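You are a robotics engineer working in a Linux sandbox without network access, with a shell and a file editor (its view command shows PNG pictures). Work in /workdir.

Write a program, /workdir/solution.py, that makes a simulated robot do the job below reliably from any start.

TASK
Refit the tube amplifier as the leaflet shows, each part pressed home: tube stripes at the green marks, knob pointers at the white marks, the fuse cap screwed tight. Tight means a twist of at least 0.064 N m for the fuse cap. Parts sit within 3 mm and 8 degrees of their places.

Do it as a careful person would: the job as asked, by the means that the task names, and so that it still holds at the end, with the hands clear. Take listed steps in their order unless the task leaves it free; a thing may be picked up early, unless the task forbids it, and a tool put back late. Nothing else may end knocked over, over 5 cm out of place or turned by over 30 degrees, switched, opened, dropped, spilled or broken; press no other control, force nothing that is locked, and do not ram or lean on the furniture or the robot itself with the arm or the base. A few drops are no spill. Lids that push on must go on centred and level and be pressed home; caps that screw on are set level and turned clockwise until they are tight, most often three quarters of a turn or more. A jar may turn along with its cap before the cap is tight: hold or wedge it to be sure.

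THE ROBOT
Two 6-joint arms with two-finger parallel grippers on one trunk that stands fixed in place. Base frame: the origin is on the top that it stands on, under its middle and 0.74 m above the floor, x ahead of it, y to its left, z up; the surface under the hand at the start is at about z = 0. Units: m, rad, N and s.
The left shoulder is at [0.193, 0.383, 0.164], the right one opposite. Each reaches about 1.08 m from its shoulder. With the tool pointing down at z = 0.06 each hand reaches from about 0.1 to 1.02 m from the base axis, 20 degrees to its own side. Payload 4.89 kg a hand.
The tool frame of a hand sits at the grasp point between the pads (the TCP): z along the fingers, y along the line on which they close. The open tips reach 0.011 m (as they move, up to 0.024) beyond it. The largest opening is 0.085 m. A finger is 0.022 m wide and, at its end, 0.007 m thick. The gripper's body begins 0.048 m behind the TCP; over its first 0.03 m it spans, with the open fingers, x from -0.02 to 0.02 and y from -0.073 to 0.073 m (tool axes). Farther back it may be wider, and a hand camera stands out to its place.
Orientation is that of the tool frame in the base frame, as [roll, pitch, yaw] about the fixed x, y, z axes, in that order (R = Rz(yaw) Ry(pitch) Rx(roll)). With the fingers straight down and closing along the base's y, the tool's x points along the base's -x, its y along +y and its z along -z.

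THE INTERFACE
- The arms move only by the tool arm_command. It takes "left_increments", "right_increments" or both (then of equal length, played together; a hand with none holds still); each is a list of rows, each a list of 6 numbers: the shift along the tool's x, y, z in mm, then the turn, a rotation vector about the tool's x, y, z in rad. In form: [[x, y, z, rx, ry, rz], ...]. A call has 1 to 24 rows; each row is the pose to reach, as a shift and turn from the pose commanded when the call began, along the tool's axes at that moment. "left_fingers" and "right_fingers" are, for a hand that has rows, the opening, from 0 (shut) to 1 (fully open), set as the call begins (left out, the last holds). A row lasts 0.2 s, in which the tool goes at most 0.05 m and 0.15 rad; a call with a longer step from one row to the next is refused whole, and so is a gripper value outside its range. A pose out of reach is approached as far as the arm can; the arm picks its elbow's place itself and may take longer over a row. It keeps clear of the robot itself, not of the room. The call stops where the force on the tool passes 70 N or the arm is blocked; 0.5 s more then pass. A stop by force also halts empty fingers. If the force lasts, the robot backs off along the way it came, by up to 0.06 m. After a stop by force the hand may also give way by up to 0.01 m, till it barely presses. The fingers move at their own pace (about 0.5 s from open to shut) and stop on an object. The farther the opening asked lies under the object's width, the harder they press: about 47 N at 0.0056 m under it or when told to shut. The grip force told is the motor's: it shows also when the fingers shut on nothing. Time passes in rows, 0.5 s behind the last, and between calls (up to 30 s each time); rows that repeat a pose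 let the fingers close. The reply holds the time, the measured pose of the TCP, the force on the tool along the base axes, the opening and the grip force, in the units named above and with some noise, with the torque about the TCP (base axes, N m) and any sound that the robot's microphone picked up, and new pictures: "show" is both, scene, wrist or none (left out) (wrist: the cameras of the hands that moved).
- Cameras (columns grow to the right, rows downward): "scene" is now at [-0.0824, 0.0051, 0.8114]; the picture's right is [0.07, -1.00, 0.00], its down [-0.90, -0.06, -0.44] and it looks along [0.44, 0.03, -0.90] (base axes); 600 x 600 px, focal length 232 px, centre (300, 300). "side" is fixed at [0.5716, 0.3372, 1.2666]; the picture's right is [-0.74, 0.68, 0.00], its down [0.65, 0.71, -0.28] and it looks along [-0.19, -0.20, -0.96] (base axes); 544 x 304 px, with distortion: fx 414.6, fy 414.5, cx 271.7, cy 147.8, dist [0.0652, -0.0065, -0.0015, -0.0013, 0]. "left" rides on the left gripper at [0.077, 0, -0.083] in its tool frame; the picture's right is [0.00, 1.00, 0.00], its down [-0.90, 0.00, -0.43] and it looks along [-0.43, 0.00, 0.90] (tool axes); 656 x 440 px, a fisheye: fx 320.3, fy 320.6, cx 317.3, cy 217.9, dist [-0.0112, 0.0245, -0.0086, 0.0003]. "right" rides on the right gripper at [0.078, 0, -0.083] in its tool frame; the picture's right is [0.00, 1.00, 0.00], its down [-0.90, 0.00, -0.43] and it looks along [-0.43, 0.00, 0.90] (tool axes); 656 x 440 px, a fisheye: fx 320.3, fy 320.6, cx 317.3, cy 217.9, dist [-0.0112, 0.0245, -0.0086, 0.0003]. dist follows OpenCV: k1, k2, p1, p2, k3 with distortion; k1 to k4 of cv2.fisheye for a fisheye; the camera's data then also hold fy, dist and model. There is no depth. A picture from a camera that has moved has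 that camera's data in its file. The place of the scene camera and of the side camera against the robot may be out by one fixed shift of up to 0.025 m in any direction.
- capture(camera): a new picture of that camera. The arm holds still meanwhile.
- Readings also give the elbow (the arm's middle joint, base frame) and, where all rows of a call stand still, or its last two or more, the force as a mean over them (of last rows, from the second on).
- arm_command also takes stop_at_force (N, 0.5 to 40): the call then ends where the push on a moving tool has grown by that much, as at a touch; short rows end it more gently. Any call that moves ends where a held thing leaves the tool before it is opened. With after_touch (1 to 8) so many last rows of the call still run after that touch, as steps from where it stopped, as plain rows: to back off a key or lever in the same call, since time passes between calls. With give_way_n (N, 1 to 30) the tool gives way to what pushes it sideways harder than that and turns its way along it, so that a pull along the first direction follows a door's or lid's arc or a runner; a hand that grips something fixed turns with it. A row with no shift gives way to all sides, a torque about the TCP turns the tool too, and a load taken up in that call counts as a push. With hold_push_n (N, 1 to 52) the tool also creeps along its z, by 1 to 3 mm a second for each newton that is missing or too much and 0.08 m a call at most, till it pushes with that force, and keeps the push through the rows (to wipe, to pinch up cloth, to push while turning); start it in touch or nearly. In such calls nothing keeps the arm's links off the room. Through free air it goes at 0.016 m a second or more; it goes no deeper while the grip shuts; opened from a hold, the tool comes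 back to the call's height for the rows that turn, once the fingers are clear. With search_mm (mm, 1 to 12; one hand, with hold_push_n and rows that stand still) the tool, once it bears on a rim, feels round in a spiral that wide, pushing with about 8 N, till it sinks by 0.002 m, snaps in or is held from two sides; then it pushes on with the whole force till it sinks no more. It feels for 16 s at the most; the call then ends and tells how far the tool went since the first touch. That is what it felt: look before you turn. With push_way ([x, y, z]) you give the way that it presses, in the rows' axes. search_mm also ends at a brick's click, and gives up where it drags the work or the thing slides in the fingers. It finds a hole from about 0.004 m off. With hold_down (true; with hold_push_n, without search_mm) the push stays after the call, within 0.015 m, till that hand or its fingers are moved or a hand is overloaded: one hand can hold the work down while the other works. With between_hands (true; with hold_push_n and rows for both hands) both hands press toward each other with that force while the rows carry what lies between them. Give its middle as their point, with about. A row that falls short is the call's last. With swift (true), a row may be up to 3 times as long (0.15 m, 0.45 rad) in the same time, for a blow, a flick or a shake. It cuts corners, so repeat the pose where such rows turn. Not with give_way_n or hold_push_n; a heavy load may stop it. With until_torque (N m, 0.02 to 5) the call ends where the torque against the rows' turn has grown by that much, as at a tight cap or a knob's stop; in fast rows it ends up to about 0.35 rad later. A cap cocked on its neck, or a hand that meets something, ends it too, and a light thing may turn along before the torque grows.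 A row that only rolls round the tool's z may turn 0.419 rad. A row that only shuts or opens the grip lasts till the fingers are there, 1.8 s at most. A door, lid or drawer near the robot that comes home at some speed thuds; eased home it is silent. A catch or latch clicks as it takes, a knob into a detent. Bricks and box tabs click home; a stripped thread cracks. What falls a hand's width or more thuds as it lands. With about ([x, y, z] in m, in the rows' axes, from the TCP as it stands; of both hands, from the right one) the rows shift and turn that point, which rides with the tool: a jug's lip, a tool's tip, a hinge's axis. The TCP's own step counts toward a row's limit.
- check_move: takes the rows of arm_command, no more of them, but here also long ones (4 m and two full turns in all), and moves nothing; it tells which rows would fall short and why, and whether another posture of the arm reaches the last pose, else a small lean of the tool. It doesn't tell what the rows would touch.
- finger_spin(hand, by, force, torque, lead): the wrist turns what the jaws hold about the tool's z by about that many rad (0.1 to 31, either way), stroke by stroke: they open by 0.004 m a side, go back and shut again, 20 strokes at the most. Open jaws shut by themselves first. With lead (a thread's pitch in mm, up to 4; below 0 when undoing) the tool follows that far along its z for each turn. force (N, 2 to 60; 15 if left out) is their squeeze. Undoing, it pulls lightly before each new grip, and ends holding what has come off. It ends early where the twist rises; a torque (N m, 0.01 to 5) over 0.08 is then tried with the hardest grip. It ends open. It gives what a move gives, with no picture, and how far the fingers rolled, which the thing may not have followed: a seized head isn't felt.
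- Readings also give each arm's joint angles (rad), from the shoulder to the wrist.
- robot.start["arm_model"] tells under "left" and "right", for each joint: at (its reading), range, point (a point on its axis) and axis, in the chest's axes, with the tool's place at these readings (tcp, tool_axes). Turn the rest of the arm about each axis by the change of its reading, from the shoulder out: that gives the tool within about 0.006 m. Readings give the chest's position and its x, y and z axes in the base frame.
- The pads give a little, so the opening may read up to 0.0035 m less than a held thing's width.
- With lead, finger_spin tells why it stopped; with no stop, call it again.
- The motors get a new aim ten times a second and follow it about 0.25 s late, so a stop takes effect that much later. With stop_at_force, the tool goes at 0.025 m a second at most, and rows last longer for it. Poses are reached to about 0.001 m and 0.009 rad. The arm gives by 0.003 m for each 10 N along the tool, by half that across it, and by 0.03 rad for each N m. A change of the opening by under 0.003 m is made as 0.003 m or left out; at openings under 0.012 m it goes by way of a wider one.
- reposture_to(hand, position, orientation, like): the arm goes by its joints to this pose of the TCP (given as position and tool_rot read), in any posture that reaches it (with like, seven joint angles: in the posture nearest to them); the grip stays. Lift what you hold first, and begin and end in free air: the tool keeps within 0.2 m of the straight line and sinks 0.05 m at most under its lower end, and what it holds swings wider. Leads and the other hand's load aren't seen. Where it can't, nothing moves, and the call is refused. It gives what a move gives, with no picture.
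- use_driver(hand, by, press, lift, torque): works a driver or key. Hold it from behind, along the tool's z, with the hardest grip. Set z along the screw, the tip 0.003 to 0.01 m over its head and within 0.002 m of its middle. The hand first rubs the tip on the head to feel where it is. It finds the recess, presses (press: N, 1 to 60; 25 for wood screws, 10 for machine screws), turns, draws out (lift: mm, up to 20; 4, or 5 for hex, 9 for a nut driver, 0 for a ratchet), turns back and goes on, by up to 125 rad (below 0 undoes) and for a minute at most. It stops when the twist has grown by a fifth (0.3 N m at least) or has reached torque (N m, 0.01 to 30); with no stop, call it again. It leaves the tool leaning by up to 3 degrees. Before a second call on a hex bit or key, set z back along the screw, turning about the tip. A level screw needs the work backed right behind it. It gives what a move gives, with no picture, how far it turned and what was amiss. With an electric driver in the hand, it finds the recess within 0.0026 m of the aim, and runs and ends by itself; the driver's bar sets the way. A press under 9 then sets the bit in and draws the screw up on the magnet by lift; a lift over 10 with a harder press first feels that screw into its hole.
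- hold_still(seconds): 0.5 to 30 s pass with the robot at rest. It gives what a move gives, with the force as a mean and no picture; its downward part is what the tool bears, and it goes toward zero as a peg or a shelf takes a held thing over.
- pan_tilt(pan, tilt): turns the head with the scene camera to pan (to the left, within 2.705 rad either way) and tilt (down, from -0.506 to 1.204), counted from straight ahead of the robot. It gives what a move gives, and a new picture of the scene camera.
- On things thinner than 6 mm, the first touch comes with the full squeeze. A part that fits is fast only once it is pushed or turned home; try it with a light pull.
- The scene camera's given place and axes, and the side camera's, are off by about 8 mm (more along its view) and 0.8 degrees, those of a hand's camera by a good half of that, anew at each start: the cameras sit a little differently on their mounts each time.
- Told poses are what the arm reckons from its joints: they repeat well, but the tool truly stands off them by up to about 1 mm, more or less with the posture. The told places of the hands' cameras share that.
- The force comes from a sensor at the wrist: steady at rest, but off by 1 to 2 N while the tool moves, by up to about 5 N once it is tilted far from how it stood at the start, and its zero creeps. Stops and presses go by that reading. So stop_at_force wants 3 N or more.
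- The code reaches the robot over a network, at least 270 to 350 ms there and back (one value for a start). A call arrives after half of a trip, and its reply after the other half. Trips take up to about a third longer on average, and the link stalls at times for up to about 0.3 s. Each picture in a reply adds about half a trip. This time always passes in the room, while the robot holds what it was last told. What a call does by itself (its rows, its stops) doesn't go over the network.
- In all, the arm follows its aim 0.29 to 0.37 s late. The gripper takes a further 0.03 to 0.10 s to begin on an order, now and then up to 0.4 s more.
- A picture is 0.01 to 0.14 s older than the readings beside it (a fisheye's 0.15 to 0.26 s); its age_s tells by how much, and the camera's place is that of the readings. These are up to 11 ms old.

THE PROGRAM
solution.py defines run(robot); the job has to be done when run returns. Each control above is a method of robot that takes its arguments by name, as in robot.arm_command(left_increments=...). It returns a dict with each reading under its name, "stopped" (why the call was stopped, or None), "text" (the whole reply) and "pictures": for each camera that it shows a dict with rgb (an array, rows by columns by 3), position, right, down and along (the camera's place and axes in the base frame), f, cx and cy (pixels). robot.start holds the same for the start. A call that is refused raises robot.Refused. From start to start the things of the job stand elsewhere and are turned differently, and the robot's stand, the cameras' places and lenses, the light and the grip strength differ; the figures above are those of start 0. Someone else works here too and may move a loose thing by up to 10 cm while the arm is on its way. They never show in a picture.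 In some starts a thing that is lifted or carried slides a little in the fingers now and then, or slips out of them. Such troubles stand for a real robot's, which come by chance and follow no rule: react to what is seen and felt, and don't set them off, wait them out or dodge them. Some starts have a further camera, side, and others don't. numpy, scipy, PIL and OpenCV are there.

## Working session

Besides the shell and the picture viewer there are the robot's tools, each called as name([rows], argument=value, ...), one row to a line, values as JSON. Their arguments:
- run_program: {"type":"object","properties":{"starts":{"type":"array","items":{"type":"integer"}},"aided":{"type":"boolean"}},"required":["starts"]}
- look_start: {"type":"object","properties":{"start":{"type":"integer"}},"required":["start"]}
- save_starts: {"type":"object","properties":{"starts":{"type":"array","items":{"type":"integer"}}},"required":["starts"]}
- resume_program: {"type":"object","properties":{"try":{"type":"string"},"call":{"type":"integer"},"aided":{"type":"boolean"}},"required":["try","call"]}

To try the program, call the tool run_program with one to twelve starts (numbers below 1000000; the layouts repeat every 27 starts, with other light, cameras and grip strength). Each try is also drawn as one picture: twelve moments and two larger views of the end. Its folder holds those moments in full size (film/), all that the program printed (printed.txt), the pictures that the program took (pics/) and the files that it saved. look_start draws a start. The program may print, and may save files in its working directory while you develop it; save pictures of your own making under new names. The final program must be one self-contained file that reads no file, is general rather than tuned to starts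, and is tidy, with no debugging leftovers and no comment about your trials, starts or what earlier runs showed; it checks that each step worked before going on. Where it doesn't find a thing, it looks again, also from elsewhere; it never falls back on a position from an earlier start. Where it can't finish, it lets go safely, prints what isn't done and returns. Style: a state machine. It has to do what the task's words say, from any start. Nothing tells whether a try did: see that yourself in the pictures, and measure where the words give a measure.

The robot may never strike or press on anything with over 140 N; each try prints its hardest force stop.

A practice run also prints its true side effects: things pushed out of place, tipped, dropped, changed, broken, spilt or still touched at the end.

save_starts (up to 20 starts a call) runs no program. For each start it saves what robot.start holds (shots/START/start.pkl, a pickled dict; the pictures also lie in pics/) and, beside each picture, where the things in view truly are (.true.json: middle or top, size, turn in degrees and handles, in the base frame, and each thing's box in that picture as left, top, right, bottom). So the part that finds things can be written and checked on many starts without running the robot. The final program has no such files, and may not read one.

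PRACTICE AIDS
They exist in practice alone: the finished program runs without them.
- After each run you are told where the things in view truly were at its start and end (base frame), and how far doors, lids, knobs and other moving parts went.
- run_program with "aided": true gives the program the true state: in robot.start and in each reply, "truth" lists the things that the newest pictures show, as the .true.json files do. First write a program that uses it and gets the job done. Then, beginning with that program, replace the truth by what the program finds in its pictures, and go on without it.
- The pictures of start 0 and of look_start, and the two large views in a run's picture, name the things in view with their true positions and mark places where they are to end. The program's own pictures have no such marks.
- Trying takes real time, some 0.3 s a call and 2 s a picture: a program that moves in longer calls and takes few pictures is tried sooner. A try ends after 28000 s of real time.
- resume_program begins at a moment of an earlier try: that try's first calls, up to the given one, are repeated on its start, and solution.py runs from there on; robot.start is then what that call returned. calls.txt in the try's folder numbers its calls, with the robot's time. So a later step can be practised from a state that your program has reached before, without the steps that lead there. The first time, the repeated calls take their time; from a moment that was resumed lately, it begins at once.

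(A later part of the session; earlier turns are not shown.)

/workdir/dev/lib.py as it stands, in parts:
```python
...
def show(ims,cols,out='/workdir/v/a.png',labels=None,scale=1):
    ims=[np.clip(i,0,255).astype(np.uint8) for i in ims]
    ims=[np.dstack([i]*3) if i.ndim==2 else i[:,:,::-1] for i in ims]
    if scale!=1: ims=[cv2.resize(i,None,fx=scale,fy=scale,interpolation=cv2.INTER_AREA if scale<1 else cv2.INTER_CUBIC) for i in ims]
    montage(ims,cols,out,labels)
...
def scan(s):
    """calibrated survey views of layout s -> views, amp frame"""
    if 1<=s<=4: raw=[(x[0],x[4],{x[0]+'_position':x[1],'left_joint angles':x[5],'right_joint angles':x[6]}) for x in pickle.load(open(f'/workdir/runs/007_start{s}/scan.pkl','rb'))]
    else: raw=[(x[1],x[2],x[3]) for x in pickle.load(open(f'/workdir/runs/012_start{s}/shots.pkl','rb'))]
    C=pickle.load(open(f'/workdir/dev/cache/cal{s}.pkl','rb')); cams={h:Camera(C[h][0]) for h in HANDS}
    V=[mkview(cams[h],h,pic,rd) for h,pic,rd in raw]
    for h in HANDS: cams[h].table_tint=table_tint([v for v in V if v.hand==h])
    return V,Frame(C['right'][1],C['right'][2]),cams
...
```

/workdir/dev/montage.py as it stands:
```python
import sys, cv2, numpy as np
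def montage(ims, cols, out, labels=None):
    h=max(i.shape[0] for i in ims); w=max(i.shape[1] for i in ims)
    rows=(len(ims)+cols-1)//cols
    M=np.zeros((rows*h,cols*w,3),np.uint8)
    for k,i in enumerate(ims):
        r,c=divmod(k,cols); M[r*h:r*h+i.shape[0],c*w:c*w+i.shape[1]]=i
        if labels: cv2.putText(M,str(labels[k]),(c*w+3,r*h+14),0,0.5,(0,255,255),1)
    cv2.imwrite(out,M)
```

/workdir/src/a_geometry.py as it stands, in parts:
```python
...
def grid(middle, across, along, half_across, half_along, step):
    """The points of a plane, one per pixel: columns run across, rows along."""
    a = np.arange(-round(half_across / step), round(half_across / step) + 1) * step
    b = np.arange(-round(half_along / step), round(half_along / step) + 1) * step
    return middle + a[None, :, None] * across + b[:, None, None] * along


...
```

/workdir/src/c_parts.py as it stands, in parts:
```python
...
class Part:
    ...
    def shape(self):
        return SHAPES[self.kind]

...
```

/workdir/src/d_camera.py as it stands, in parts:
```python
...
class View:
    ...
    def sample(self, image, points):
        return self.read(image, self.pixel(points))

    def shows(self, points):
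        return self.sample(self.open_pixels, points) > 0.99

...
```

```bash
cd /workdir && cat src/f_fit.py src/g_find.py src/h_bench.py
```

```text
# ---------------------------------------------------------------- fitting a part's shape to pictures

def outline(part, eye):
    """The edges of a part as seen from a point: places on them, the ways across them, the colours on either side."""
    shape = part.shape
    axes = frame_about(part.axis, eye - part.middle)
    viewer = (eye - part.middle) @ axes
    corners = np.stack([shape.radii, 0 * shape.radii, shape.heights], -1)
    slopes = unit(np.diff(corners, axis=0))
    normals = np.stack([slopes[:, 2], 0 * slopes[:, 1], -slopes[:, 0]], -1)
    spun = lambda vectors, angles: vectors[..., :1] * level(angles) + vectors[..., 2:] * Z
    found = []
    for k, colour in enumerate(shape.colours):
        count = int((shape.heights[k + 1] - shape.heights[k]) / (3 * MM))
        if colour and count:
            stations = np.linspace(corners[k], corners[k + 1], 2 * count + 1)[1::2]
            cosine = (stations[:, 0] - normals[k, 2] / normals[k, 0] * (viewer[2] - stations[:, 2])) / (viewer[0] + 1e-9)
            stations, angles = stations[np.abs(cosine) < 1], np.arccos(cosine[np.abs(cosine) < 1])
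            for side in (angles, -angles):
                found += [(p, n, colour, None) for p, n in zip(spun(stations, side), spun(normals[k], side))]
        if k and shape.radii[k] > 0:
            angles = np.linspace(0, 2 * np.pi, max(12, int(shape.radii[k] * 2 / MM)), endpoint=False)
            rim = spun(corners[k], angles)
            rays = unit(viewer - rim)
            below, above = ((spun(normals[j], angles) * rays).sum(-1) > 0.03 for j in (k - 1, k))
            across = unit(np.cross(level(angles + np.pi / 2), rays))
            for p, n, angle, lower, upper in zip(rim, across, angles, below, above):
                if lower and shape.colours[k - 1] and not (upper and shape.colours[k - 1] == colour):
                    found.append((p, n * np.sign(n @ spun(slopes[k - 1], angle)), shape.colours[k - 1], colour if upper else None))
                elif upper and colour and not lower:
                    found.append((p, -n * np.sign(n @ spun(slopes[k], angle)), colour, None))
    points, ways = np.array([row[0] for row in found]), np.array([row[1] for row in found])
    towards = points[:, None] + unit(viewer - points)[:, None] * np.arange(4, 60, 4)[:, None] * MM
    seen = (np.hypot(towards[..., 0], towards[..., 1]) > shape.radius_at(towards[..., 2]) - 1.5 * MM).all(1)
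    return points[seen] @ axes.T, ways[seen] @ axes.T, np.array([row[2] for row in found])[seen]


class Evidence:
    """How well one view bears out poses of a part that lie near its present one."""

    def __init__(self, view, part, in_sight):
        points, ways, colours = outline(part, view.place)
        seen = view.shows(part.middle + points) & in_sight(part.middle + points, view.place)
        self.view, self.points, self.colours = view, points[seen], colours[seen]
        places = part.middle + self.points
        self.ways = unit(view.pixel(places + 0.1 * MM * ways[seen]) - view.pixel(places))
        self.pixel_size = np.linalg.norm(part.middle - view.place) / view.focal[0]
        self.share = seen.mean()
        self.weight = self.share * (MM / self.pixel_size) ** 2

    def scores(self, middles, turns, blur):
        """Each edge counts for its contrast, and for having the right colour inside and not outside."""
        view = self.view
        pixels = view.pixel(middles[:, None] + self.points @ turns.transpose(0, 2, 1))
        total = 0.0
        for reach in (max(1.0, 0.4 * blur / self.pixel_size), max(2.0, blur / self.pixel_size)):
            inside, outside = pixels - reach * self.ways, pixels + reach * self.ways
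            contrast = np.linalg.norm((view.read(view.tint, inside) - view.read(view.tint, outside)) / (0.12, 0.12, 0.4), axis=-1)
            total = total + (contrast / (1 + contrast)).sum(1)
            for colour in set(self.colours):
                image, chosen = view.likeness(colour), self.colours == colour
                total = total + (view.read(image, inside[:, chosen]) - 0.8 * view.read(image, outside[:, chosen])).sum(1)
        return total / (4 * len(self.points))


def always(points, eye):
    return np.ones(len(points), bool)


def narrow_down(score, offsets, spread, rounds, count=120):
    """Sample offsets around these, keep the best and sample again more narrowly.  Returns them, the spread and the score."""
    random = np.random.default_rng(rounds)
    for _ in range(rounds):
        trials = offsets + random.normal(size=(count, len(offsets))) @ spread.T
        scores = score(trials)
        best = np.argsort(-scores)[:count // 8]
        offsets = trials[best].mean(0)
        spread = np.linalg.cholesky(np.cov(trials[best].T) + 0.12 * spread @ spread.T)
    return offsets, spread, float(scores[best].mean())


def fit(part, views, poses, spread, doubt, in_sight=always, stages=(2, 3, 4)):
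    """The pose of a part that agrees best with the views.

    poses gives middles and axes for rows of offsets from the present pose, spread is how widely to sample these
    at first, and doubt the offsets that cost a hundredth of the score."""
    def score(trials):
        middles, axes = poses(trials)
        turns = Rotation.from_rotvec(np.cross(part.axis, axes)).as_matrix()
        blur = min(np.linalg.norm(middles.std(0)), 0.7 * part.shape.radius)
        scores = np.average([e.scores(middles, turns, blur) for e in evidence], 0, [e.weight for e in evidence])
        return scores - 0.01 * ((trials / doubt) ** 2).sum(1)

    offsets, spread = np.zeros(len(spread)), np.diag(np.array(spread, float))
    views = [view for view in views if view.shows(np.array([part.at(0.0), part.middle, part.at(part.shape.length)])).any()]
    views = sorted(views, key=lambda view: np.linalg.norm(view.place - part.middle))[:6]
    for rounds in stages:
        evidence = [Evidence(view, part, in_sight) for view in views]
        evidence = sorted((e for e in evidence if e.share > 0.2), key=lambda e: -e.weight)[:4]
        if not evidence:
            return replace(part, score=0.0)
        offsets, spread, best = narrow_down(score, offsets, spread, rounds)
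        middle, axis = poses(offsets[None])
        part, views = replace(part, middle=middle[0], axis=axis[0], score=best), [e.view for e in evidence]
    return part


def fit_resting(part, views, floor, reach, in_sight=always, lean=0.01):
    """Fit a part that lies or leans on a level floor."""
    start, rise = part.middle, np.arcsin(part.axis[2])

    def poses(offsets):
        rises = (rise + offsets[:, 3])[:, None]
        axes = level(heading(part.axis) + offsets[:, 2]) * np.cos(rises) + Z * np.sin(rises)
        return np.c_[start[:2] + offsets[:, :2], floor + part.shape.support(rises[:, 0])], axes

    return fit(part, views, poses, (reach, reach, 25 * reach, lean), (0.03, 0.03, 1.0, 3 * lean), in_sight)


def fit_upright(part, views, reach, in_sight=always):
    """Fit the place of a part whose height and axis are known."""
    def poses(offsets):
        return part.middle + np.c_[offsets, np.zeros(len(offsets))], np.tile(part.axis, (len(offsets), 1))

    return fit(part, views, poses, (reach, reach), (3 * reach, 3 * reach), in_sight)


def fit_plate(views, colour, corners, frame, reach, swing):
    """The frame in which a flat four-cornered face of this colour stands, and how well its edges show."""
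    corners, share = np.array(corners) * MM, np.linspace(0.05, 0.95, 10)[:, None]
    sides = np.roll(corners, -1, 0) - corners
    edge = np.vstack([corner + share * side for corner, side in zip(corners, sides)])
    inward = np.repeat(unit(np.roll(sides, -1, 0)), len(share), 0)

    def score(trials):
        blur = np.clip(1.5 * trials[:, :2].std(0).max(), 2 * MM, 0.08)
        turns = Rotation.from_rotvec((frame.angle + trials[:, 2:]) * Z).as_matrix().transpose(0, 2, 1)
        total, seen = 0.0, 0.0
        for depth in (blur, 0.4 * blur):
            inside, outside = (frame.origin + (trials * (1, 1, 0))[:, None] + (edge + d * inward) @ turns for d in (depth, -depth))
            for view in views:
                a, b, image = view.pixel(inside), view.pixel(outside), view.likeness(colour)
                both = view.read(view.open_pixels, a) * view.read(view.open_pixels, b)
                total, seen = total + (both * (view.read(image, a) - view.read(image, b))).sum(1), seen + both.sum(1)
        return total / (seen.max() + 1)

    views = sorted(views, key=lambda view: -view.shows(frame(edge)).sum())[:8]
    offsets, _, best = narrow_down(score, np.zeros(3), np.diag([reach, reach, swing]), 11, 200)
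    return Frame(frame.origin + offsets * (1, 1, 0), frame.angle + offsets[2]), best


# ---------------------------------------------------------------- finding things on the table

RACK_Z, RACK_HALF, RACK_PITCH = 0.02, 100, 0.066
LEAFLET_HALF, LEAFLET_DEPTH, LEAFLET_HEIGHT = 211, 150, 275
MAP_STEP = 2 * MM


class TableMap:
    """What the views show on a level plane over the table, where these solids don't hide it."""

    def __init__(self, views, z, solids=()):
        self.points = table_points(z, MAP_STEP)
        self.sights = []
        for view in views:
            near = np.linalg.norm((self.points - view.place)[..., :2], axis=-1) < 1.2 * (view.place[2] - z)
            pixels = view.pixel(self.points[near])
            seen = view.read(view.without(view.open_pixels, [solid.skin() for solid in solids]), pixels) > 0.99
            near[near] = seen
            weight = (view.place[2] - z) ** 4 / ((self.points[near] - view.place) ** 2).sum(-1) ** 3
            self.sights.append((view, near, pixels[seen], weight))
        self.colours = {}

    @cached_property
    def covered(self):
        """One where no view sees the ground, zero where some view does or none looks."""
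        least = np.full(self.points.shape[:2], 2, np.float32)
        for view, where, pixels, _ in self.sights:
            least[where] = np.minimum(least[where], view.read(cv2.blur(0.15 / (0.15 + view.ground), (3, 3)), pixels))
        return np.where(least > 1.5, 0, least)

    def colour(self, name):
        if name not in self.colours:
            total, weights = np.zeros((2,) + self.points.shape[:2], np.float32)
            for view, where, pixels, weight in self.sights:
                total[where] += weight * view.read(view.likeness(name), pixels)
                weights[where] += weight
            self.colours[name] = total / (weights + 1e-6)
        return self.colours[name]

    def response(self, shape, axis, floor):
        """How well each place would suit a part with this axis: covered under it, bare around it, and of its colours."""
        z = self.points[0, 0, 2] - floor - shape.support(np.arcsin(axis[2]))
        patch = grid(z * Z, X, Y, *[shape.length / 2 * np.hypot(axis[0], axis[1]) + shape.radius + 10 * MM] * 2, MAP_STEP)
        height = patch @ axis
        inside = np.linalg.norm(patch - height[..., None] * axis, axis=-1) < shape.radius_at(height)
        apart = ndimage.distance_transform_edt(~inside)
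        stretch = np.searchsorted(shape.heights, height) - 1
        zones = {name: inside & np.isin(stretch, [k for k, c in enumerate(shape.colours) if c == name])
                 for name in set(shape.colours) - {None, "dome"}}
        zones = {name: zone for name, zone in zones.items() if zone.any()}
        solid, ring = sum(zones.values()), (apart > 1) & (apart < 4.5)
        total = cv2.filter2D(self.covered, -1, solid / solid.sum() - ring / ring.sum())
        return total + sum(cv2.filter2D(self.colour(name), -1, zone / zone.sum()) for name, zone in zones.items()) / len(zones)

    def guesses(self, kind, axes, floor, allowed, count):
        """The likeliest poses of a part of this kind, the best first."""
        shape = SHAPES[kind]
        responses = np.array([self.response(shape, axis, floor) for axis in axes])
        best, found = np.where(allowed, responses.max(0), 0), []
        while len(found) < count and best.max() > 0.55:
            row, column = np.unravel_index(best.argmax(), best.shape)
            axis = axes[responses[:, row, column].argmax()]
            middle = at_height(self.points[row, column], floor + shape.support(np.arcsin(axis[2])))
            found.append(Part(kind, middle, axis, score=float(best[row, column])))
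            cv2.circle(best, (int(column), int(row)), int(1.6 * shape.radius / MAP_STEP), 0.0, -1)
        return found


def lying_axes(kind):
    rise = SHAPES[kind].resting_rise
    angles = np.radians(np.arange(0, 360 if kind in TUBES else 180, 12.0))
    return level(angles) * np.cos(rise) + Z * np.sin(rise)


def find_rack(views):
    table = TableMap(views, RACK_Z)
    wood = cv2.blur(np.minimum(table.colour("wood"), 1), (int(2 * RACK_HALF * MM / MAP_STEP),) * 2, borderType=cv2.BORDER_CONSTANT)
    guess = Frame(at_height(table.points[np.unravel_index(wood.argmax(), wood.shape)], 0.0), 0.0)
    corners = [(x * RACK_HALF, y * RACK_HALF, RACK_Z / MM) for x, y in ((-1, -1), (1, -1), (1, 1), (-1, 1))]
    return fit_plate(views, "wood", corners, guess, 0.015, 0.35)


def find_leaflet(views, amplifier):
    corners = [(0, -LEAFLET_HALF, 0), (0, LEAFLET_HALF, 0), (LEAFLET_DEPTH, LEAFLET_HALF, LEAFLET_HEIGHT),
               (LEAFLET_DEPTH, -LEAFLET_HALF, LEAFLET_HEIGHT)]
    guesses = [Frame(amplifier([behind, 0, 0]), amplifier.angle) for behind in (0.14, 0.24)]
    return max((fit_plate(views, "paper", corners, guess, 0.05, 0.1) for guess in guesses), key=lambda found: found[1])


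# ---------------------------------------------------------------- the bench

LEAST_SCORE = {"brown tube": 0.2, "black tube": 0.2, "red tube": 0.2, "capacitor": 0.3, "shield can": 0.2,
               "fuse": 0.1, "fuse cap": 0.3, "knob": 0.3}


class Bench:
    """Where the fixtures stand, and which parts lie loose or are fitted."""

    def __init__(self, amplifier, rack, leaflet):
        self.amplifier, self.rack, self.leaflet = amplifier, rack, leaflet
        self.loose, self.fitted = [], []

    def large_solids(self):
        amplifier, leaflet = self.amplifier, self.leaflet
        lean = np.arctan2(LEAFLET_DEPTH, LEAFLET_HEIGHT)
        board = Box(leaflet(np.array([LEAFLET_DEPTH / 2 + 4, 0, LEAFLET_HEIGHT / 2]) * MM), turn(Z, leaflet.angle) @ turn(Y, lean),
                    np.array([5, LEAFLET_HALF, np.hypot(LEAFLET_DEPTH, LEAFLET_HEIGHT) / 2 + 4]) * MM)
        back = leaflet.box((LEAFLET_DEPTH / 2, -LEAFLET_HALF, 0), (LEAFLET_DEPTH + 10, LEAFLET_HALF, LEAFLET_HEIGHT / 2))
        transformers = [amplifier.box((48, side * 97, 57), (102, side * 163, 117)) for side in (-1, 1)]
        return [amplifier.box((-117, -166, 0), (108, 166, 57)), board, back] + transformers

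    def rack_solid(self):
        return self.rack.box((-RACK_HALF, -RACK_HALF, 0), (RACK_HALF, RACK_HALF, RACK_Z / MM))

    def fittings(self):
        """The sockets, clamps, shafts and the fuse holder."""
        sizes = {"brown tube": (17, SOCKET_Z), "black tube": (17, SOCKET_Z), "red tube": (17, SOCKET_Z),
                 "capacitor": (18, CLAMP_Z), "fuse": (8.5, HOLDER_Z), "knob": (5, SHAFT_Z)}
        return [Cylinder(self.amplifier([x * MM, y * MM, DECK_Z]), self.amplifier([x * MM, y * MM, top]), radius * MM)
                for kind, (radius, top) in sizes.items() for x, y in SEATS[kind]]

    def solids(self, leave_out=()):
        parts = [solid for part in self.loose + self.fitted if part not in leave_out for solid in part.solids()]
        return self.large_solids() + [self.rack_solid()] + self.fittings() + POST + parts

    def in_sight(self, points, eye):
        """Which points no fixture hides from the eye."""
        sight_lines = points[:, None] + unit(eye - points)[:, None] * np.geomspace(2 * MM, 0.16, 16)[:, None]
        return np.all([solid.distance(sight_lines).min(1) > 0 for solid in self.large_solids() + [self.rack_solid()]], 0)

    def missing(self, kind):
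        return len(SEATS[kind]) - sum(part.kind == kind for part in self.loose + self.fitted)

    def overlaps(self, part):
        """Whether a part would lie well inside a fixture or another part."""
        core = np.array([part.at(share * part.shape.length) for share in (0.3, 0.5, 0.7)])
        return any(solid.distance(core).min() < 0.4 * part.shape.radius for solid in self.solids())

    def find_in_rack(self, views):
        """Add the tubes and the fuse that stand in the rack's holes."""
        holes = [self.rack([x * RACK_PITCH, y * RACK_PITCH, 0]) for x, y in product((-1, 0, 1), repeat=2)]
        holes = [hole for hole in holes if all(gap(hole, part.middle) > 0.02 for part in self.loose)]
        tubes = [fit_upright(Part(kind, hole + (6 * MM + SHAPES[kind].length / 2) * Z, Z), views, MM, self.in_sight)
                 for hole in holes for kind in TUBES if self.missing(kind)]
        for part in sorted(tubes, key=lambda part: -part.score):
            if part.score > LEAST_SCORE[part.kind] and self.missing(part.kind) and all(gap(part.middle, known.middle) > 0.02 for known in self.loose):
                self.loose.append(part)
        table = TableMap(views, RACK_Z)
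        empty = [hole for hole in holes if all(gap(hole, part.middle) > 0.02 for part in self.loose)]
        wood = [table.colour("wood")[np.linalg.norm((table.points - hole)[..., :2], axis=-1) < 9 * MM].mean() for hole in empty]
        if self.missing("fuse") and empty:
            self.loose.append(Part("fuse", empty[np.argmax(wood)] + 20 * MM * Z, Z))
        self.dbg = tubes, wood

    def find_on_table(self, views):
        """Add the parts that lie or stand on the table and aren't known yet."""
        table = TableMap(views, 0.015, self.large_solids())
        allowed = np.all([solid.distance(table.points) > 4 * MM for solid in self.solids()], 0)
        found = []
        for kind in SEATS:
            if self.missing(kind) and kind != "fuse":
                upright = kind in ("knob", "fuse cap")
                for guess in table.guesses(kind, [Z] if upright else lying_axes(kind), 0.0, allowed, 2 * self.missing(kind) + 2):
                    if upright:
                        found.append(fit_upright(guess, views, 3 * MM, self.in_sight))
                    else:
                        found.append(fit_resting(guess, views, 0.0, 4 * MM, self.in_sight))
                    found[-1].guess = guess.score
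        for part in sorted(found, key=lambda part: -part.score):
            if part.score > LEAST_SCORE[part.kind] and self.missing(part.kind) and not self.overlaps(part):
                self.loose.append(part)
        self.dbg2 = found
```

```bash
cd /workdir && cat dev/lib.py dev/t9.py dev/exp_base.py dev/mk.sh && cat dev/e3.py && git add -A >/dev/null 2>&1; cat .gitignore; git commit -qm "sources so far" ; git log --oneline | head
```

```text
import glob,pickle,json,os,sys,time
sys.path.insert(0,'/workdir/dev')
from montage import montage
for _f in sorted(glob.glob('/workdir/src/*.py')): exec(compile(open(_f).read(),_f,'exec'))
def truth(s):
    T={}
    for f in glob.glob(f'/workdir/shots/{s%27}/pics/*.true.json'):
        for t in json.load(open(f))['things']: T[(t['name'],tuple(t['centre']))]=t
    return list(T.values())
def show(ims,cols,out='/workdir/v/a.png',labels=None,scale=1):
    ims=[np.clip(i,0,255).astype(np.uint8) for i in ims]
    ims=[np.dstack([i]*3) if i.ndim==2 else i[:,:,::-1] for i in ims]
    if scale!=1: ims=[cv2.resize(i,None,fx=scale,fy=scale,interpolation=cv2.INTER_AREA if scale<1 else cv2.INTER_CUBIC) for i in ims]
    montage(ims,cols,out,labels)
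def mkview(cam,hand,pic,rd):
    J={h:np.delete(rd[h+'_joint angles'],2) for h in HANDS}
    v=View(cam,pic,rd[hand+'_position'],rd.get(hand+'_grip_width',0.085),POST+link_solids('left',J['left'])+link_solids('right',J['right'])); v.hand=hand; v.rd=rd; return v
def scan(s):
    """calibrated survey views of layout s -> views, amp frame"""
    if 1<=s<=4: raw=[(x[0],x[4],{x[0]+'_position':x[1],'left_joint angles':x[5],'right_joint angles':x[6]}) for x in pickle.load(open(f'/workdir/runs/007_start{s}/scan.pkl','rb'))]
    else: raw=[(x[1],x[2],x[3]) for x in pickle.load(open(f'/workdir/runs/012_start{s}/shots.pkl','rb'))]
    C=pickle.load(open(f'/workdir/dev/cache/cal{s}.pkl','rb')); cams={h:Camera(C[h][0]) for h in HANDS}
    V=[mkview(cams[h],h,pic,rd) for h,pic,rd in raw]
    for h in HANDS: cams[h].table_tint=table_tint([v for v in V if v.hand==h])
    return V,Frame(C['right'][1],C['right'][2]),cams
def shots(run,s):
    S=pickle.load(open(glob.glob(f'/workdir/runs/{run}*/shots.pkl')[0],'rb')); out=[]; cams=scan(s)[2]
    for t,h,pic,rd,m in S:
        cams[h].mount=m; v=mkview(cams[h],h,pic,rd); v.tag=t; out.append(v)
    return out
def crop(v,p,r=90,im=None):
    u=v.pixel(np.array(p,float)).astype(int); im=np.pad(v.rgb if im is None else im,((300,300),(300,300),(0,0))); return im[u[1]+300-r:u[1]+300+r,u[0]+300-r:u[0]+300+r]
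def overlay(v,part,r=90,k=2,gain=1.3):
    u0=v.pixel(part.middle).astype(int); im=cv2.resize(np.clip(crop(v,part.middle,r)*gain,0,255).astype(np.uint8),None,fx=k,fy=k,interpolation=cv2.INTER_CUBIC)
    P,W,C=outline(part,v.place); P=P+part.middle
    for u,ok in zip(v.pixel(P),v.shows(P)):
        q=np.round((u-u0+r+0.5)*k-0.5).astype(int)
        if 0<=q.min() and q.max()<2*r*k: im[q[1]:q[1]+2,q[0]:q[0]+2]=(0,255,0) if ok else (255,0,255)
    return im
from lib import *
NAME={'brown based tube':'brown tube','black based tube':'black tube','red based tube':'red tube','blue capacitor':'capacitor','shield can':'shield can','pointer knob':'knob','cartridge fuse':'fuse'}
import collections
from multiprocessing import Pool
def one(s):
    V,amp,_=scan(s); t=time.process_time(); b=Bench(amp,find_rack(V)[0],find_leaflet(V,amp)[0]); b.find_in_rack(V); b.find_on_table(V); T=truth(s); out=[]; st=[]
    for o in T:
        k=NAME[o['name']]; c=np.array(o['centre']); m=min([p for p in b.loose if p.kind==k],key=lambda p:gap(p.middle,c),default=None)
        e=np.linalg.norm(m.middle-c)*1000 if m else 999
        if e>2.5: out.append((k,o['centre'],round(e,1),m and round(m.score,2)))
    for p in b.dbg[0]+b.dbg2:
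        good=any(NAME[o['name']]==p.kind and gap(o['centre'],p.middle)<0.004 for o in T) or (p.kind in('knob','fuse cap') and p in b.loose)
        on=any(gap(o['centre'],p.middle)<0.04 for o in T)
        st.append((p.kind+(' up' if p.axis[2]>0.9 else ''),'good' if good else 'other' if on else 'none',p.score,getattr(p,'guess',0)))
    print(s,round(time.process_time()-t,1),{k:b.missing(k) for k in SEATS if b.missing(k)},out,np.round(sorted(b.dbg[1])[-2:],2),flush=True); return st
if __name__=='__main__':
    D=collections.defaultdict(list)
    for st in Pool(2).map(one,[int(a) for a in sys.argv[1:]] or range(16),1):
        for k,g,sc,gs in st: D[k,g].append((sc,gs))
    for k in sorted(D): x=np.array(D[k]); print(k,len(x),np.round(np.percentile(x[:,0],[0,10,50,90,100]),2),np.round(np.percentile(x[:,1],[0,10,50,90,100]),2))

import pickle
VIEWS=[((0.36,-0.01,0.26),0,0.2),((0.36,0.10,0.29),90,0.15),((0.45,-0.03,0.33),170,0.1),((0.35,-0.15,0.30),90,0.15),((0.26,-0.14,0.30),0,0.15)]
class B:
    def __init__(s,robot):
        s.r=robot; s.last=robot.start; s.mount={h:np.zeros(6) for h in HANDS}; s.amp={}; s.shots=[]
    def pose(s,h):
        return np.array(s.last[h+'_position']), Rotation.from_euler('xyz',s.last[h+'_tool_rot']).as_matrix()
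    def play(s,h,poses,fingers=None,**kw):
        while poses:
            p0,R0=s.pose(h)
            rows=[list(R0.T@(a-p0)*1000)+list(rotvec(R0.T@Bm)) for a,Bm in poses[:24]]; poses=poses[24:]
            a={h+'_increments':rows}
            if fingers is not None: a[h+'_fingers']=float(np.clip(fingers/0.085,0,1))
            s.last=s.r.arm_command(**a,**({} if poses else kw))
            if s.last['stopped']: break
        return s.last
    def line(s,h,p,R=None,step=0.045,settle=1,**kw):
        p0,R0=s.pose(h); p=np.array(p,float); R=R0 if R is None else R; w=rotvec(R0.T@R)
        n=int(max(1,np.ceil(np.linalg.norm(p-p0)/step),np.ceil(np.linalg.norm(w)/0.135)))
        return s.play(h,[(p0+(p-p0)*k/n,R0@Rotation.from_rotvec(w*k/n).as_matrix()) for k in range(1,n+1)]+[(p,R)]*settle,**kw)
    def go(s,h,p,R,**kw):
        p=np.array(p,float); q1=inverse(h,p,R)
        if q1 is None: print('no ik',h,p); return
        q0=np.delete(s.last[h+'_joint angles'],2); n=2
        while True:
            P,RR,_=forward(h,np.linspace(q0,q1,n+1))
            if np.linalg.norm(np.diff(P,axis=0),axis=1).max()<0.045 and (Rotation.from_matrix(RR[:-1]).inv()*Rotation.from_matrix(RR[1:])).magnitude().max()<0.135: break
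            n+=1
        s.play(h,list(zip(P[1:-1],RR[1:-1]))+[(p,R)]*3,**kw)
        e=np.linalg.norm(s.pose(h)[0]-p)
        if e>0.003: print('short',h,p,e,s.last['text'][:300])
        return s.last
    def grip(s,h,w,n=2,**kw): return s.play(h,[s.pose(h)]*n,fingers=w,**kw)
    def look(s,h,tag=''):
        s.play(h,[s.pose(h)],show='wrist'); pic=s.last['pictures'][h]
        s.shots.append((tag,h,pic,{k:v for k,v in s.last.items() if k not in('pictures',)},s.mount[h].copy()))
        return View(h,pic,s.last[h+'_position'],s.mount[h])
    def say(s,h,tag=''):
        l=s.last; ex=[x for x in l['text'].split('\n') if not x.startswith(('clock','left_','right_','chest','head','left joints','right joints'))]
        print(tag,np.round(np.array(l[h+'_position'])*1000,1),'F',l[h+'_ft_force'],'T',l[h+'_wrist_torque'],'w',l[h+'_grip_width'],l[h+'_grasp_force'],'yaw',round(np.degrees(wrap(l[h+'_tool_rot'][2]-np.pi)),1),[x[:200].replace('the force on the tool changed by as much as was asked; the commanded pose now lies on the row',"touch")[:(40 if 'was asked' in x else 300)] for x in ex] if ex else '')
    def park(s,h): s.go(h,np.array([0.35,-0.55,0.40])*MIRROR[h],DOWN)
    def setup(s):
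        for h in HANDS: s.line(h,at_height(s.pose(h)[0],0.38),DOWN)
        s.park('left')
        for h in ('right','left'):
            V=[]
            for p,yaw,tilt in VIEWS:
                s.go(h,np.array(p)*MIRROR[h],facing(np.radians(yaw)*MIRROR[h][1],tilt),show='wrist')
                V.append(View(h,s.last['pictures'][h],s.last[h+'_position'],np.zeros(6)))
            s.mount[h],s.amp[h],n,rms=calibrate(V,find_amplifier(V[0])); print(h,s.amp[h],n,rms,list(np.round(s.mount[h],5)))
            s.park(h)
    def true(s,name,near):
        T=[t for t in s.last.get('truth',s.r.start['truth']) if name in t['name']]
        return min(T,key=lambda t:gap(t['centre'],near))
    def save(s): pickle.dump(s.shots,open('shots.pkl','wb'))
#!/bin/bash
# experiment build: sources + exp base + given file
cd /workdir; cat src/[a-e]_*.py dev/exp_base.py $1 > solution.py
def take_lying(b,h,c,top,off,w,zc,flip=False):
    # c centre, top heading of the top end, grip 'off' along top from centre; top at tool -x unless flip
    R=facing(top+(np.pi if flip else 0)); p=np.array([c[0],c[1],0])+off*level(top)
    b.go(h,p+[0,0,0.2],R,fingers=w+0.016); b.line(h,p+[0,0,0.06]); b.look(h,'above'); b.line(h,p+[0,0,max(0.027,zc+0.008)],step=0.01); b.grip(h,0.0,4); b.say(h,'gripped'); b.look(h,'lying')
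    dz=b.pose(h)[0][2]-zc
    b.line(h,p+[0,0,0.3]); b.say(h,'lifted'); return dz
def handover(b,h,dz,ahead,w,flip=False,roll=np.pi/2):
    # ahead: the taker's TCP along the axis from the picker's TCP
    g=other(h); sg=MIRROR[g][1]  # +1 if the picker is left
    H=np.array([0.33,0,0.27]); s=np.sqrt(0.5)
    zP=np.array([0,-sg*s,-s]); a=np.array([0,-sg*s,s]); xP=a if flip else -a
    RP=np.c_[xP,np.cross(zP,xP),zP]
    b.go(h,H-dz*zP,RP); 
    zT=-a; RT=np.c_[zP,np.cross(zT,zP),zT]@turn(Z,roll*sg)
    b.go(g,H+(ahead+0.06)*a,RT,fingers=w+0.016); b.look(g,'before take'); b.line(g,H+ahead*a,RT,step=0.015); b.look(g,'around'); b.look(h,'giver')
    b.grip(g,0.0,4); b.say(g,'taker'); b.say(h,'giver'); b.grip(h,0.06,3); b.say(g,'taker alone'); b.line(h,H-(dz+0.06)*zP); b.look(h,'giver back'); b.look(g,'taken')
    b.park(h); return g
def trial(b,h,s,R,z0,z1,offs,force=30):
    for dx,dy in offs:
        p=s+[dx*MM,dy*MM,0]; b.line(h,at_height(p,z0),R,settle=2)
        b.line(h,at_height(p,z1),R,step=0.002,stop_at_force=5); b.say(h,f'try {dx} {dy}')
        b.look(h,'touch')
        if (dx,dy)!=offs[-1]: b.line(h,at_height(b.pose(h)[0],z0))
    t=b.last['clock']; b.play(h,[b.pose(h)]*2,hold_push_n=force,search_mm=4); b.say(h,'search'); print('took',b.last['clock']-t); b.look(h,'in')

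def steps(b,h,s,R,z0,n,fmax=40,dz=0.001):
    b.line(h,at_height(s,z0),R,settle=2); b.line(h,at_height(s,z0),R,settle=1)
    for k in range(n):
        b.last=b.r.arm_command(**{h+'_increments':[[0,0,dz*1000,0,0,0]]*2}); b.say(h,'  step')
        if b.last[h+'_ft_force'][2]>fmax: break
def chk(b,h,p,R):
    p0,R0=b.pose(h); r=b.r.check_move(**{h+'_increments':[list(R0.T@(np.array(p)-p0)*1000)+list(rotvec(R0.T@R))]}); print('CHK',{k:v for k,v in r.items() if k not in('truth','pictures')})
def run(robot):
    b=B(robot); b.setup()
    h='left'; b.go(h,(0.259,0.388,0.2),facing(0)); chk(b,h,(0.259,0.388,0.072),facing(0)); chk(b,h,(0.259,0.388,0.15),facing(0)); b.line(h,(0.259,0.388,0.105)); b.say(h,'low'); b.line(h,(0.259,0.388,0.25)); b.park(h)
    dz=take_lying(b,'right',(0.514,-0.219),np.radians(-11),-0.010,0.029,0.0145)
    h=handover(b,'right',dz,0.040+0.001,0.029); amp=b.amp[h]
    s=amp([0.074,0.058,0]); R=facing(-np.pi/2); b.go(h,s+[0,0,0.25],R); b.look(h,'held')
    steps(b,h,s,R,0.131,24); b.look(h,'in'); b.grip(h,0.045,3); b.line(h,s+[0,0,0.3]); b.look(h,'after')
    # red tube from the rack
    h='left'; amp=b.amp[h]; R=facing(np.radians(-43)); c=np.array([0.316,0.313,0])
    b.go(h,c+[0,0,0.2],R,fingers=0.045); b.line(h,c+[0,0,0.072],step=0.02); b.grip(h,0.0,4); b.say(h,'red gripped'); b.line(h,c+[0,0,0.26]); b.look(h,'held')
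    s=amp([-0.05,-0.082,0]); R=facing(amp.angle); b.go(h,s+[0,0,0.26],R)
    trial(b,h,s,R,0.145,0.12,[(0,-6),(0,2.5)]); b.grip(h,0.045,3); b.line(h,s+[0,0,0.3]); b.look(h,'after')
    # fuse
    R=facing(np.pi/2); c=np.array([0.25,0.322,0])
    b.go(h,c+[0,0,0.25],R,fingers=0.022); b.line(h,c+[0,0,0.09]); b.look(h,'fuse above'); b.line(h,c+[0,0,0.049],step=0.02); b.grip(h,0.0,4); b.say(h,'fuse gripped'); b.line(h,c+[0,0,0.26]); b.look(h,'held')
    s=amp([-0.05,-0.145,0]); R=facing(np.pi/2); b.go(h,s+[0,0,0.26],R)
    for dx,dy in [(0,4),(0,1.5),(0,0)]:
        p=s+[dx*MM,dy*MM,0]; b.line(h,at_height(p,0.127),R,settle=2); b.line(h,at_height(p,0.095),R,step=0.002,stop_at_force=5); b.say(h,f'try {dx} {dy}'); b.look(h,'touch')
        if dy: b.line(h,at_height(b.pose(h)[0],0.127))
    b.grip(h,0.022,3); b.say(h,'released'); b.line(h,s+[0,0,0.125]); b.look(h,'after'); b.grip(h,0.0,3); b.line(h,at_height(s,0.085),R,step=0.002,stop_at_force=5); b.say(h,'fuse top'); steps(b,h,s,R,b.pose(h)[0][2],8,20)
    b.line(h,s+[0,0,0.3]); b.park(h)
    # fuse cap
    h='right'; amp=b.amp[h]; b.go(h,(0.38,-0.29,0.12),facing(0)); v=b.look(h,'cap'); red=v.rgb[...,0]-1.5*v.rgb[...,1]; m=red>0.6*red.max(); uv=np.argwhere(m).mean(0)[::-1]
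    b.go(h,(0.34,-0.25,0.12),facing(1.57)); v2=b.look(h,'cap'); red=v2.rgb[...,0]-1.5*v2.rgb[...,1]; m=(red>0.6*red.max()); uv2=np.argwhere(m).mean(0)[::-1]
    A=np.zeros((3,3));y=np.zeros(3)
    for c,u in ((v,uv),(v2,uv2)):
        d=c.ray(u);M=np.eye(3)-np.outer(d,d);A+=M;y+=M@c.place
    c=np.linalg.solve(A,y); print('cap top',c); R=facing(np.pi/2)
    b.go(h,at_height(c,0.1),R,fingers=0.036); b.line(h,at_height(c,0.03),step=0.02,settle=2); b.grip(h,0.0,4); b.say(h,'cap gripped'); b.line(h,at_height(c,0.26)); b.look(h,'held')
    s=amp([-0.05,-0.145,0]); R=facing(np.pi/2); b.go(h,s+[0,0,0.26],R); b.line(h,at_height(s,0.125),R,settle=2); b.line(h,at_height(s,0.125),R); b.line(h,at_height(s,0.09),R,step=0.002,stop_at_force=5); b.say(h,'cap touch'); b.look(h,'touch')
    for k in range(8):
        b.last=robot.arm_command(right_increments=[[0,0,0,0,0,0.13*j] for j in range(1,9)],hold_push_n=5,until_torque=0.15); b.say(h,'turned')
        if 'torque' in (b.last['stopped'] or ''): break
        b.grip(h,0.03,3); b.line(h,at_height(s,b.pose(h)[0][2]),R); b.grip(h,0.0,4); b.say(h,'  regrip')
    b.last=robot.hold_still(seconds=1); b.say(h,'still'); b.grip(h,0.03,3); b.line(h,s+[0,0,0.13]); b.look(h,'after'); b.line(h,s+[0,0,0.3]); b.park(h)
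    # brown tube
    dz=take_lying(b,'left',(0.563,0.341),np.radians(-44),-0.033,0.034,0.018)
    h=handover(b,'left',dz,0.033+0.059-0.003,0.034); amp=b.amp[h]
    b.go(h,(0.45,-0.35,0.3),facing(0)); b.look(h,'held'); b.grip(h,0.06,4); b.say(h,'dropped'); b.look(h,'after')
    # is the amplifier fixed?
    s=amp([-0.06,-0.19,0.062]); b.go(h,s+[0,0,0.1],facing(0),fingers=0); b.line(h,s); b.line(h,s+[0,0.035,0],step=0.002,stop_at_force=40); b.say(h,'push'); b.line(h,s); b.line(h,s+[0,0,0.2]); b.go(h,(0.36,-0.01,0.26),facing(0,0.2)); v=b.look(h,'amp'); print([None if (u:=find_socket(v,q,0,0.02)) is None else np.round((v.on_level(u,q[2])-q)*1000,1) for q in amp(SOCKETS)])
    b.save()
runs
shots
v
pics
start0
__pycache__
dev/cachebash: git: command not found
bash: git: command not found
```

```bash
cd /workdir && cat dev/e4.py dev/e5.py; ls runs; ls dev/cache; python3 - <<'E'
import pickle
s=pickle.load(open('shots/0/start.pkl','rb'))
for k,v in s.items():
    if k not in('pictures','arm_model','text'): print(k,v)
print(s['pictures'].keys())
print({k:(v if k!='rgb' else v.shape) for k,v in s['pictures']['right'].items()})
E
```

```text
def take_lying(b,h,c,top,off,w,zc,flip=False):
    # c centre, top heading of the top end, grip 'off' along top from centre; top at tool -x unless flip
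    R=facing(top+(np.pi if flip else 0)); p=np.array([c[0],c[1],0])+off*level(top)
    b.go(h,p+[0,0,0.2],R,fingers=w+0.016); b.line(h,p+[0,0,0.06]); b.look(h,'above'); b.line(h,p+[0,0,max(0.027,zc+0.008)],step=0.01); b.grip(h,0.0,4); b.say(h,'gripped'); b.look(h,'lying')
    dz=b.pose(h)[0][2]-zc
    b.line(h,p+[0,0,0.3]); b.say(h,'lifted'); return dz
def handover(b,h,dz,ahead,w,flip=False,roll=np.pi/2):
    # ahead: the taker's TCP along the axis from the picker's TCP
    g=other(h); sg=MIRROR[g][1]  # +1 if the picker is left
    H=np.array([0.33,0,0.27]); s=np.sqrt(0.5)
    zP=np.array([0,-sg*s,-s]); a=np.array([0,-sg*s,s]); xP=a if flip else -a
    RP=np.c_[xP,np.cross(zP,xP),zP]
    b.go(h,H-dz*zP,RP); 
    zT=-a; RT=np.c_[zP,np.cross(zT,zP),zT]@turn(Z,roll*sg)
    b.go(g,H+(ahead+0.06)*a,RT,fingers=w+0.016); b.look(g,'before take'); b.line(g,H+ahead*a,RT,step=0.015); b.look(g,'around'); b.look(h,'giver')
    b.grip(g,0.0,4); b.say(g,'taker'); b.say(h,'giver'); b.grip(h,0.06,3); b.say(g,'taker alone'); b.line(h,H-(dz+0.06)*zP); b.look(h,'giver back'); b.look(g,'taken')
    b.park(h); return g
def trial(b,h,s,R,z0,z1,offs,force=30):
    for dx,dy in offs:
        p=s+[dx*MM,dy*MM,0]; b.line(h,at_height(p,z0),R,settle=2)
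        b.line(h,at_height(p,z1),R,step=0.002,stop_at_force=5); b.say(h,f'try {dx} {dy}')
        b.look(h,'touch')
        if (dx,dy)!=offs[-1]: b.line(h,at_height(b.pose(h)[0],z0))
    t=b.last['clock']; b.play(h,[b.pose(h)]*2,hold_push_n=force,search_mm=4); b.say(h,'search'); print('took',b.last['clock']-t); b.look(h,'in')

def steps(b,h,s,R,z0,n,fmax=40,dz=0.001):
    b.line(h,at_height(s,z0),R,settle=2); b.line(h,at_height(s,z0),R,settle=1)
    for k in range(n):
        b.last=b.r.arm_command(**{h+'_increments':[[0,0,dz*1000,0,0,0]]*2}); b.say(h,'  step')
        if b.last[h+'_ft_force'][2]>fmax: break
def chk(b,h,p,R):
    p0,R0=b.pose(h); r=b.r.check_move(**{h+'_increments':[list(R0.T@(np.array(p)-p0)*1000)+list(rotvec(R0.T@R))]}); print('CHK',{k:v for k,v in r.items() if k not in('truth','pictures')})

def goq(b,h,q):
    P,R,_=forward(h,np.array(q,float)); b.go(h,P[0],R[0])
def rel(b,h,d,n=2,**kw):
    R=b.pose(h)[1]; b.last=b.r.arm_command(**{h+'_increments':[list(R.T@np.array(d,float))+[0,0,0]]*n},**kw)
def run(robot):
    b=B(robot); b.setup()
    h='right'; amp=b.amp[h]; b.go(h,(0.35,0.0,0.2),facing(0)); p0=b.pose(h)[0]
    for ax in (0,1,2):
        out=[]
        for d in [0.3]*5+[-0.3]*10+[0.3]*5:
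            rel(b,h,np.eye(3)[ax]*d,1); out.append(round((b.pose(h)[0]-p0)[ax]*1000,1))
        b.last=robot.hold_still(seconds=2); print('axis',ax,[float(o) for o in out],np.round((b.pose(h)[0]-p0)*1000,1))
    b.park(h)
    goq(b,'left',[-2.2,-0.2,1.7,1.5,1.571,-2.2])
    c=np.array([0.25,0.322,0]); 
    for hd in (0,0.8,1.57,2.3):
        b.go(h,c+[0.1,-0.1,0.3],facing(hd)); chk(b,h,c+[0,0,0.049],facing(hd))
    R=facing(np.pi/2); b.go(h,c+[0,0,0.25],R,fingers=0.022); b.line(h,c+[0,0,0.12]); b.look(h,'fuse above'); b.line(h,c+[0,0,0.049],step=0.02,settle=2); b.look(h,'around'); b.grip(h,0.0,4); b.say(h,'fuse gripped'); b.look(h,'gripped'); b.line(h,c+[0,0,0.09],step=0.01); b.line(h,c+[0,0,0.26]); b.look(h,'held'); b.say(h,'lifted')
    s=amp([-0.05,-0.145,0]); R=facing(np.pi/2); b.go(h,s+[0,0,0.26],R)
    for dx,dy in [(0,4),(0,1.5),(0,0)]:
        p=s+[dx*MM,dy*MM,0]; b.line(h,at_height(p,0.13),R,settle=2); b.line(h,at_height(p,0.095),R,step=0.002,stop_at_force=5); b.say(h,f'try {dx} {dy}'); b.look(h,'touch')
        if dy: b.line(h,at_height(b.pose(h)[0],0.13))
    b.grip(h,0.022,3); b.say(h,'released'); b.look(h,'released'); b.line(h,s+[0,0,0.125]); b.look(h,'after'); b.grip(h,0.0,3); b.line(h,at_height(s,0.085),R,step=0.002,stop_at_force=5); b.say(h,'fuse top'); steps(b,h,s,R,b.pose(h)[0][2],8,15)
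    b.line(h,s+[0,0,0.15]); b.look(h,'after push'); b.line(h,s+[0,0,0.3])
    c=np.array([0.3497,-0.298,0]); R=facing(np.pi/2)
    b.go(h,at_height(c,0.1),R,fingers=0.036); b.line(h,at_height(c,0.035),step=0.02,settle=2); b.grip(h,0.0,4); b.say(h,'cap gripped'); b.line(h,at_height(c,0.26)); b.look(h,'held')
    R=facing(np.pi/2); b.go(h,s+[0,0,0.26],R); b.line(h,at_height(s,0.13),R,settle=2); b.line(h,at_height(s,0.13),R); b.line(h,at_height(s,0.09),R,step=0.002,stop_at_force=5); b.say(h,'cap touch'); b.look(h,'touch')
    b.last=robot.arm_command(right_increments=[[0]*6]*3,hold_push_n=5); b.say(h,'pushed')
    for k in range(10):
        for j in range(2):
            b.last=robot.arm_command(right_increments=[[0,0,0,0,0,0.13*j] for j in range(1,7)],hold_push_n=4,until_torque=0.12); b.say(h,'turned')
            if b.last['stopped']: break
        if b.last['stopped']: break
        b.grip(h,0.03,3); b.line(h,b.pose(h)[0],R); b.grip(h,0.0,4); b.say(h,'  regrip')
        if b.last[h+'_grip_width']<0.015: break
    b.last=robot.hold_still(seconds=1); b.say(h,'still')
    for k in range(4):
        b.last=robot.arm_command(right_increments=[[0,0,0,0,0,0.01]]*3); b.say(h,'  more')
    b.grip(h,0.03,3); b.say(h,'open'); b.line(h,s+[0,0,0.14]); b.look(h,'after'); b.line(h,s+[0,0,0.3]); b.park(h); b.park('left')
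    dz=take_lying(b,'left',(0.563,0.341),np.radians(-44),-0.033,0.034,0.018)
    h=handover(b,'left',dz,0.033+0.059-0.003,0.034); amp=b.amp[h]
    b.go(h,(0.35,-0.1,0.3),facing(0)); b.look(h,'held')
    s=amp([0.068,0,0]); b.go(h,s+[0,0,0.27],facing(0)); b.look(h,'hover'); b.line(h,s+[0,0,0.2],settle=2); b.line(h,s+[0,0,0.16],step=0.002,stop_at_force=5); b.say(h,'brown touch'); b.look(h,'touch'); b.line(h,s+[0,0,0.27]); b.go(h,(0.35,-0.1,0.3),facing(0))
    b.save()
SCAN=[((0.36,-0.01,0.26),0,0.2),((0.50,-0.02,0.36),0,0.0),((0.36,0.10,0.29),90,0.15),((0.45,-0.03,0.33),170,0.1),((0.35,-0.15,0.30),90,0.15),((0.26,-0.14,0.30),0,0.15),((0.31,-0.34,0.32),0,0.2),((0.36,-0.42,0.32),90,0.2),((0.52,-0.32,0.33),0,0.1)]
def run(robot):
    b=B(robot)
    for h in HANDS: b.line(h,at_height(b.pose(h)[0],0.38),DOWN)
    b.park('left')
    for h in ('right','left'):
        for p,yaw,tilt in SCAN:
            b.go(h,np.array(p)*MIRROR[h],facing(np.radians(yaw)*MIRROR[h][1],tilt),show='wrist')
            b.shots.append(('scan',h,b.last['pictures'][h],{k:v for k,v in b.last.items() if k!='pictures'},np.zeros(6)))
        b.park(h)
    b.save()
003_start3
004_start0
005_start0
006_start0
007_start1
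007_start2
007_start3
007_start4
008_start0
009_start0
010_start0
011_start0
012_start0
012_start10
012_start11
012_start12
012_start13
012_start14
012_start15
012_start5
012_start6
012_start7
012_start8
012_start9
013_start12
cal0.pkl
cal1.pkl
cal10.pkl
cal11.pkl
cal12.pkl
cal13.pkl
cal14.pkl
cal15.pkl
cal2.pkl
cal3.pkl
cal4.pkl
cal5.pkl
cal6.pkl
cal7.pkl
cal8.pkl
cal9.pkl
stopped None
clock 0.0
left_position [0.2961, 0.7704, 0.3518]
left_tool_rot [3.141, 0.0, -3.142]
left_ft_force [0.0, 0.0, 0.0]
left_wrist_torque [0.0, 0.0, 0.0]
left_grip_width 0.0851
left_grasp_force 0.0
left_joint angles [-1.3, -0.216, 0.0, 1.749, 1.534, 1.571, -1.3]
left_elbow [0.0429, 0.3301, 0.5788]
right_position [0.4718, 0.0537, 0.2804]
right_tool_rot [-3.141, 0.0, 3.141]
right_ft_force [0.0, 0.0, 0.0]
right_wrist_torque [0.0, 0.0, 0.0]
right_grip_width 0.0851
right_grasp_force 0.1
right_joint angles [0.641, 0.297, 0.0, 1.396, 1.693, 1.571, 0.641]
right_elbow [0.1549, -0.3399, 0.57]
chest position [0.0, 0.0, 0.1638]
chest axes [[1.0, -0.0002, 0.0], [0.0002, 1.0, 0.0], [0.0, 0.0, 1.0]]
head pan, tilt [0.065, 1.114]
dict_keys(['scene', 'right', 'left', 'side'])
{'position': array([0.3937, 0.0529, 0.3637]), 'right': array([-5.e-04,  1.e+00, -3.e-04]), 'down': array([9.028e-01, 6.000e-04, 4.302e-01]), 'along': array([ 4.302e-01, -1.000e-04, -9.028e-01]), 'f': 320.3, 'cx': 317.3, 'cy': 217.9, 'fy': 320.6, 'dist': array([-0.0112,  0.0245, -0.0086,  0.0003]), 'model': 'fisheye', 'age_s': 0.244, 'rgb': (440, 656, 3)}
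```

View /workdir/start0/pics/000_scene.png

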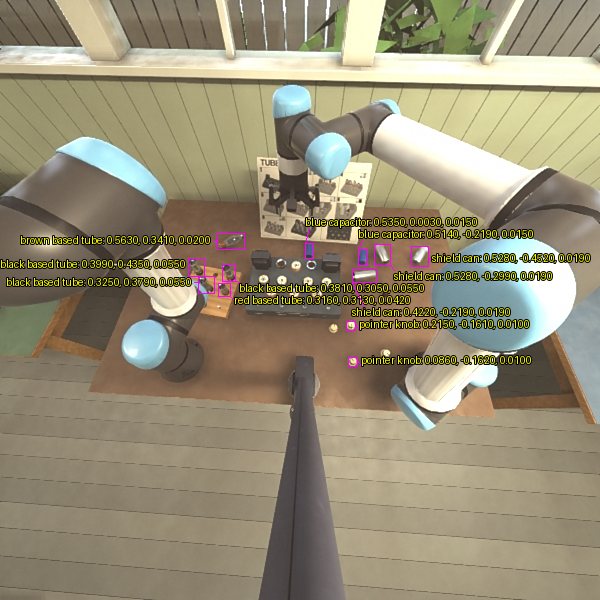

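```bash
cd /workdir && mkdir -p bak && cp -r src bak/src_0 && export OMP_NUM_THREADS=1 OPENBLAS_NUM_THREADS=1 && cat > dev/t10.py <<'E'
from lib import *
# mosaics of some layouts (top view at z=0.015)
ims=[]
for s in [int(a) for a in sys.argv[1:]]:
    V,amp,_=scan(s); P=grid(np.array([0.38,0,0.015]),-Y,-X,0.62,0.34,0.0016)
    tot=np.zeros(P.shape); W=np.zeros(P.shape[:2])
    for v in V:
        w=v.shows(P)*(1/((P-v.place)**2).sum(-1))**12*(v.place[2])**20
        tot+=v.sample(v.rgb.astype(np.float32),P)*w[...,None]; W+=w
    ims.append(tot/(W[...,None]+1e-30)*1.3)
show(ims,2,labels=sys.argv[1:])
E
cd dev && python3 t10.py 2 6 11 12
```

```text
(no output)
```

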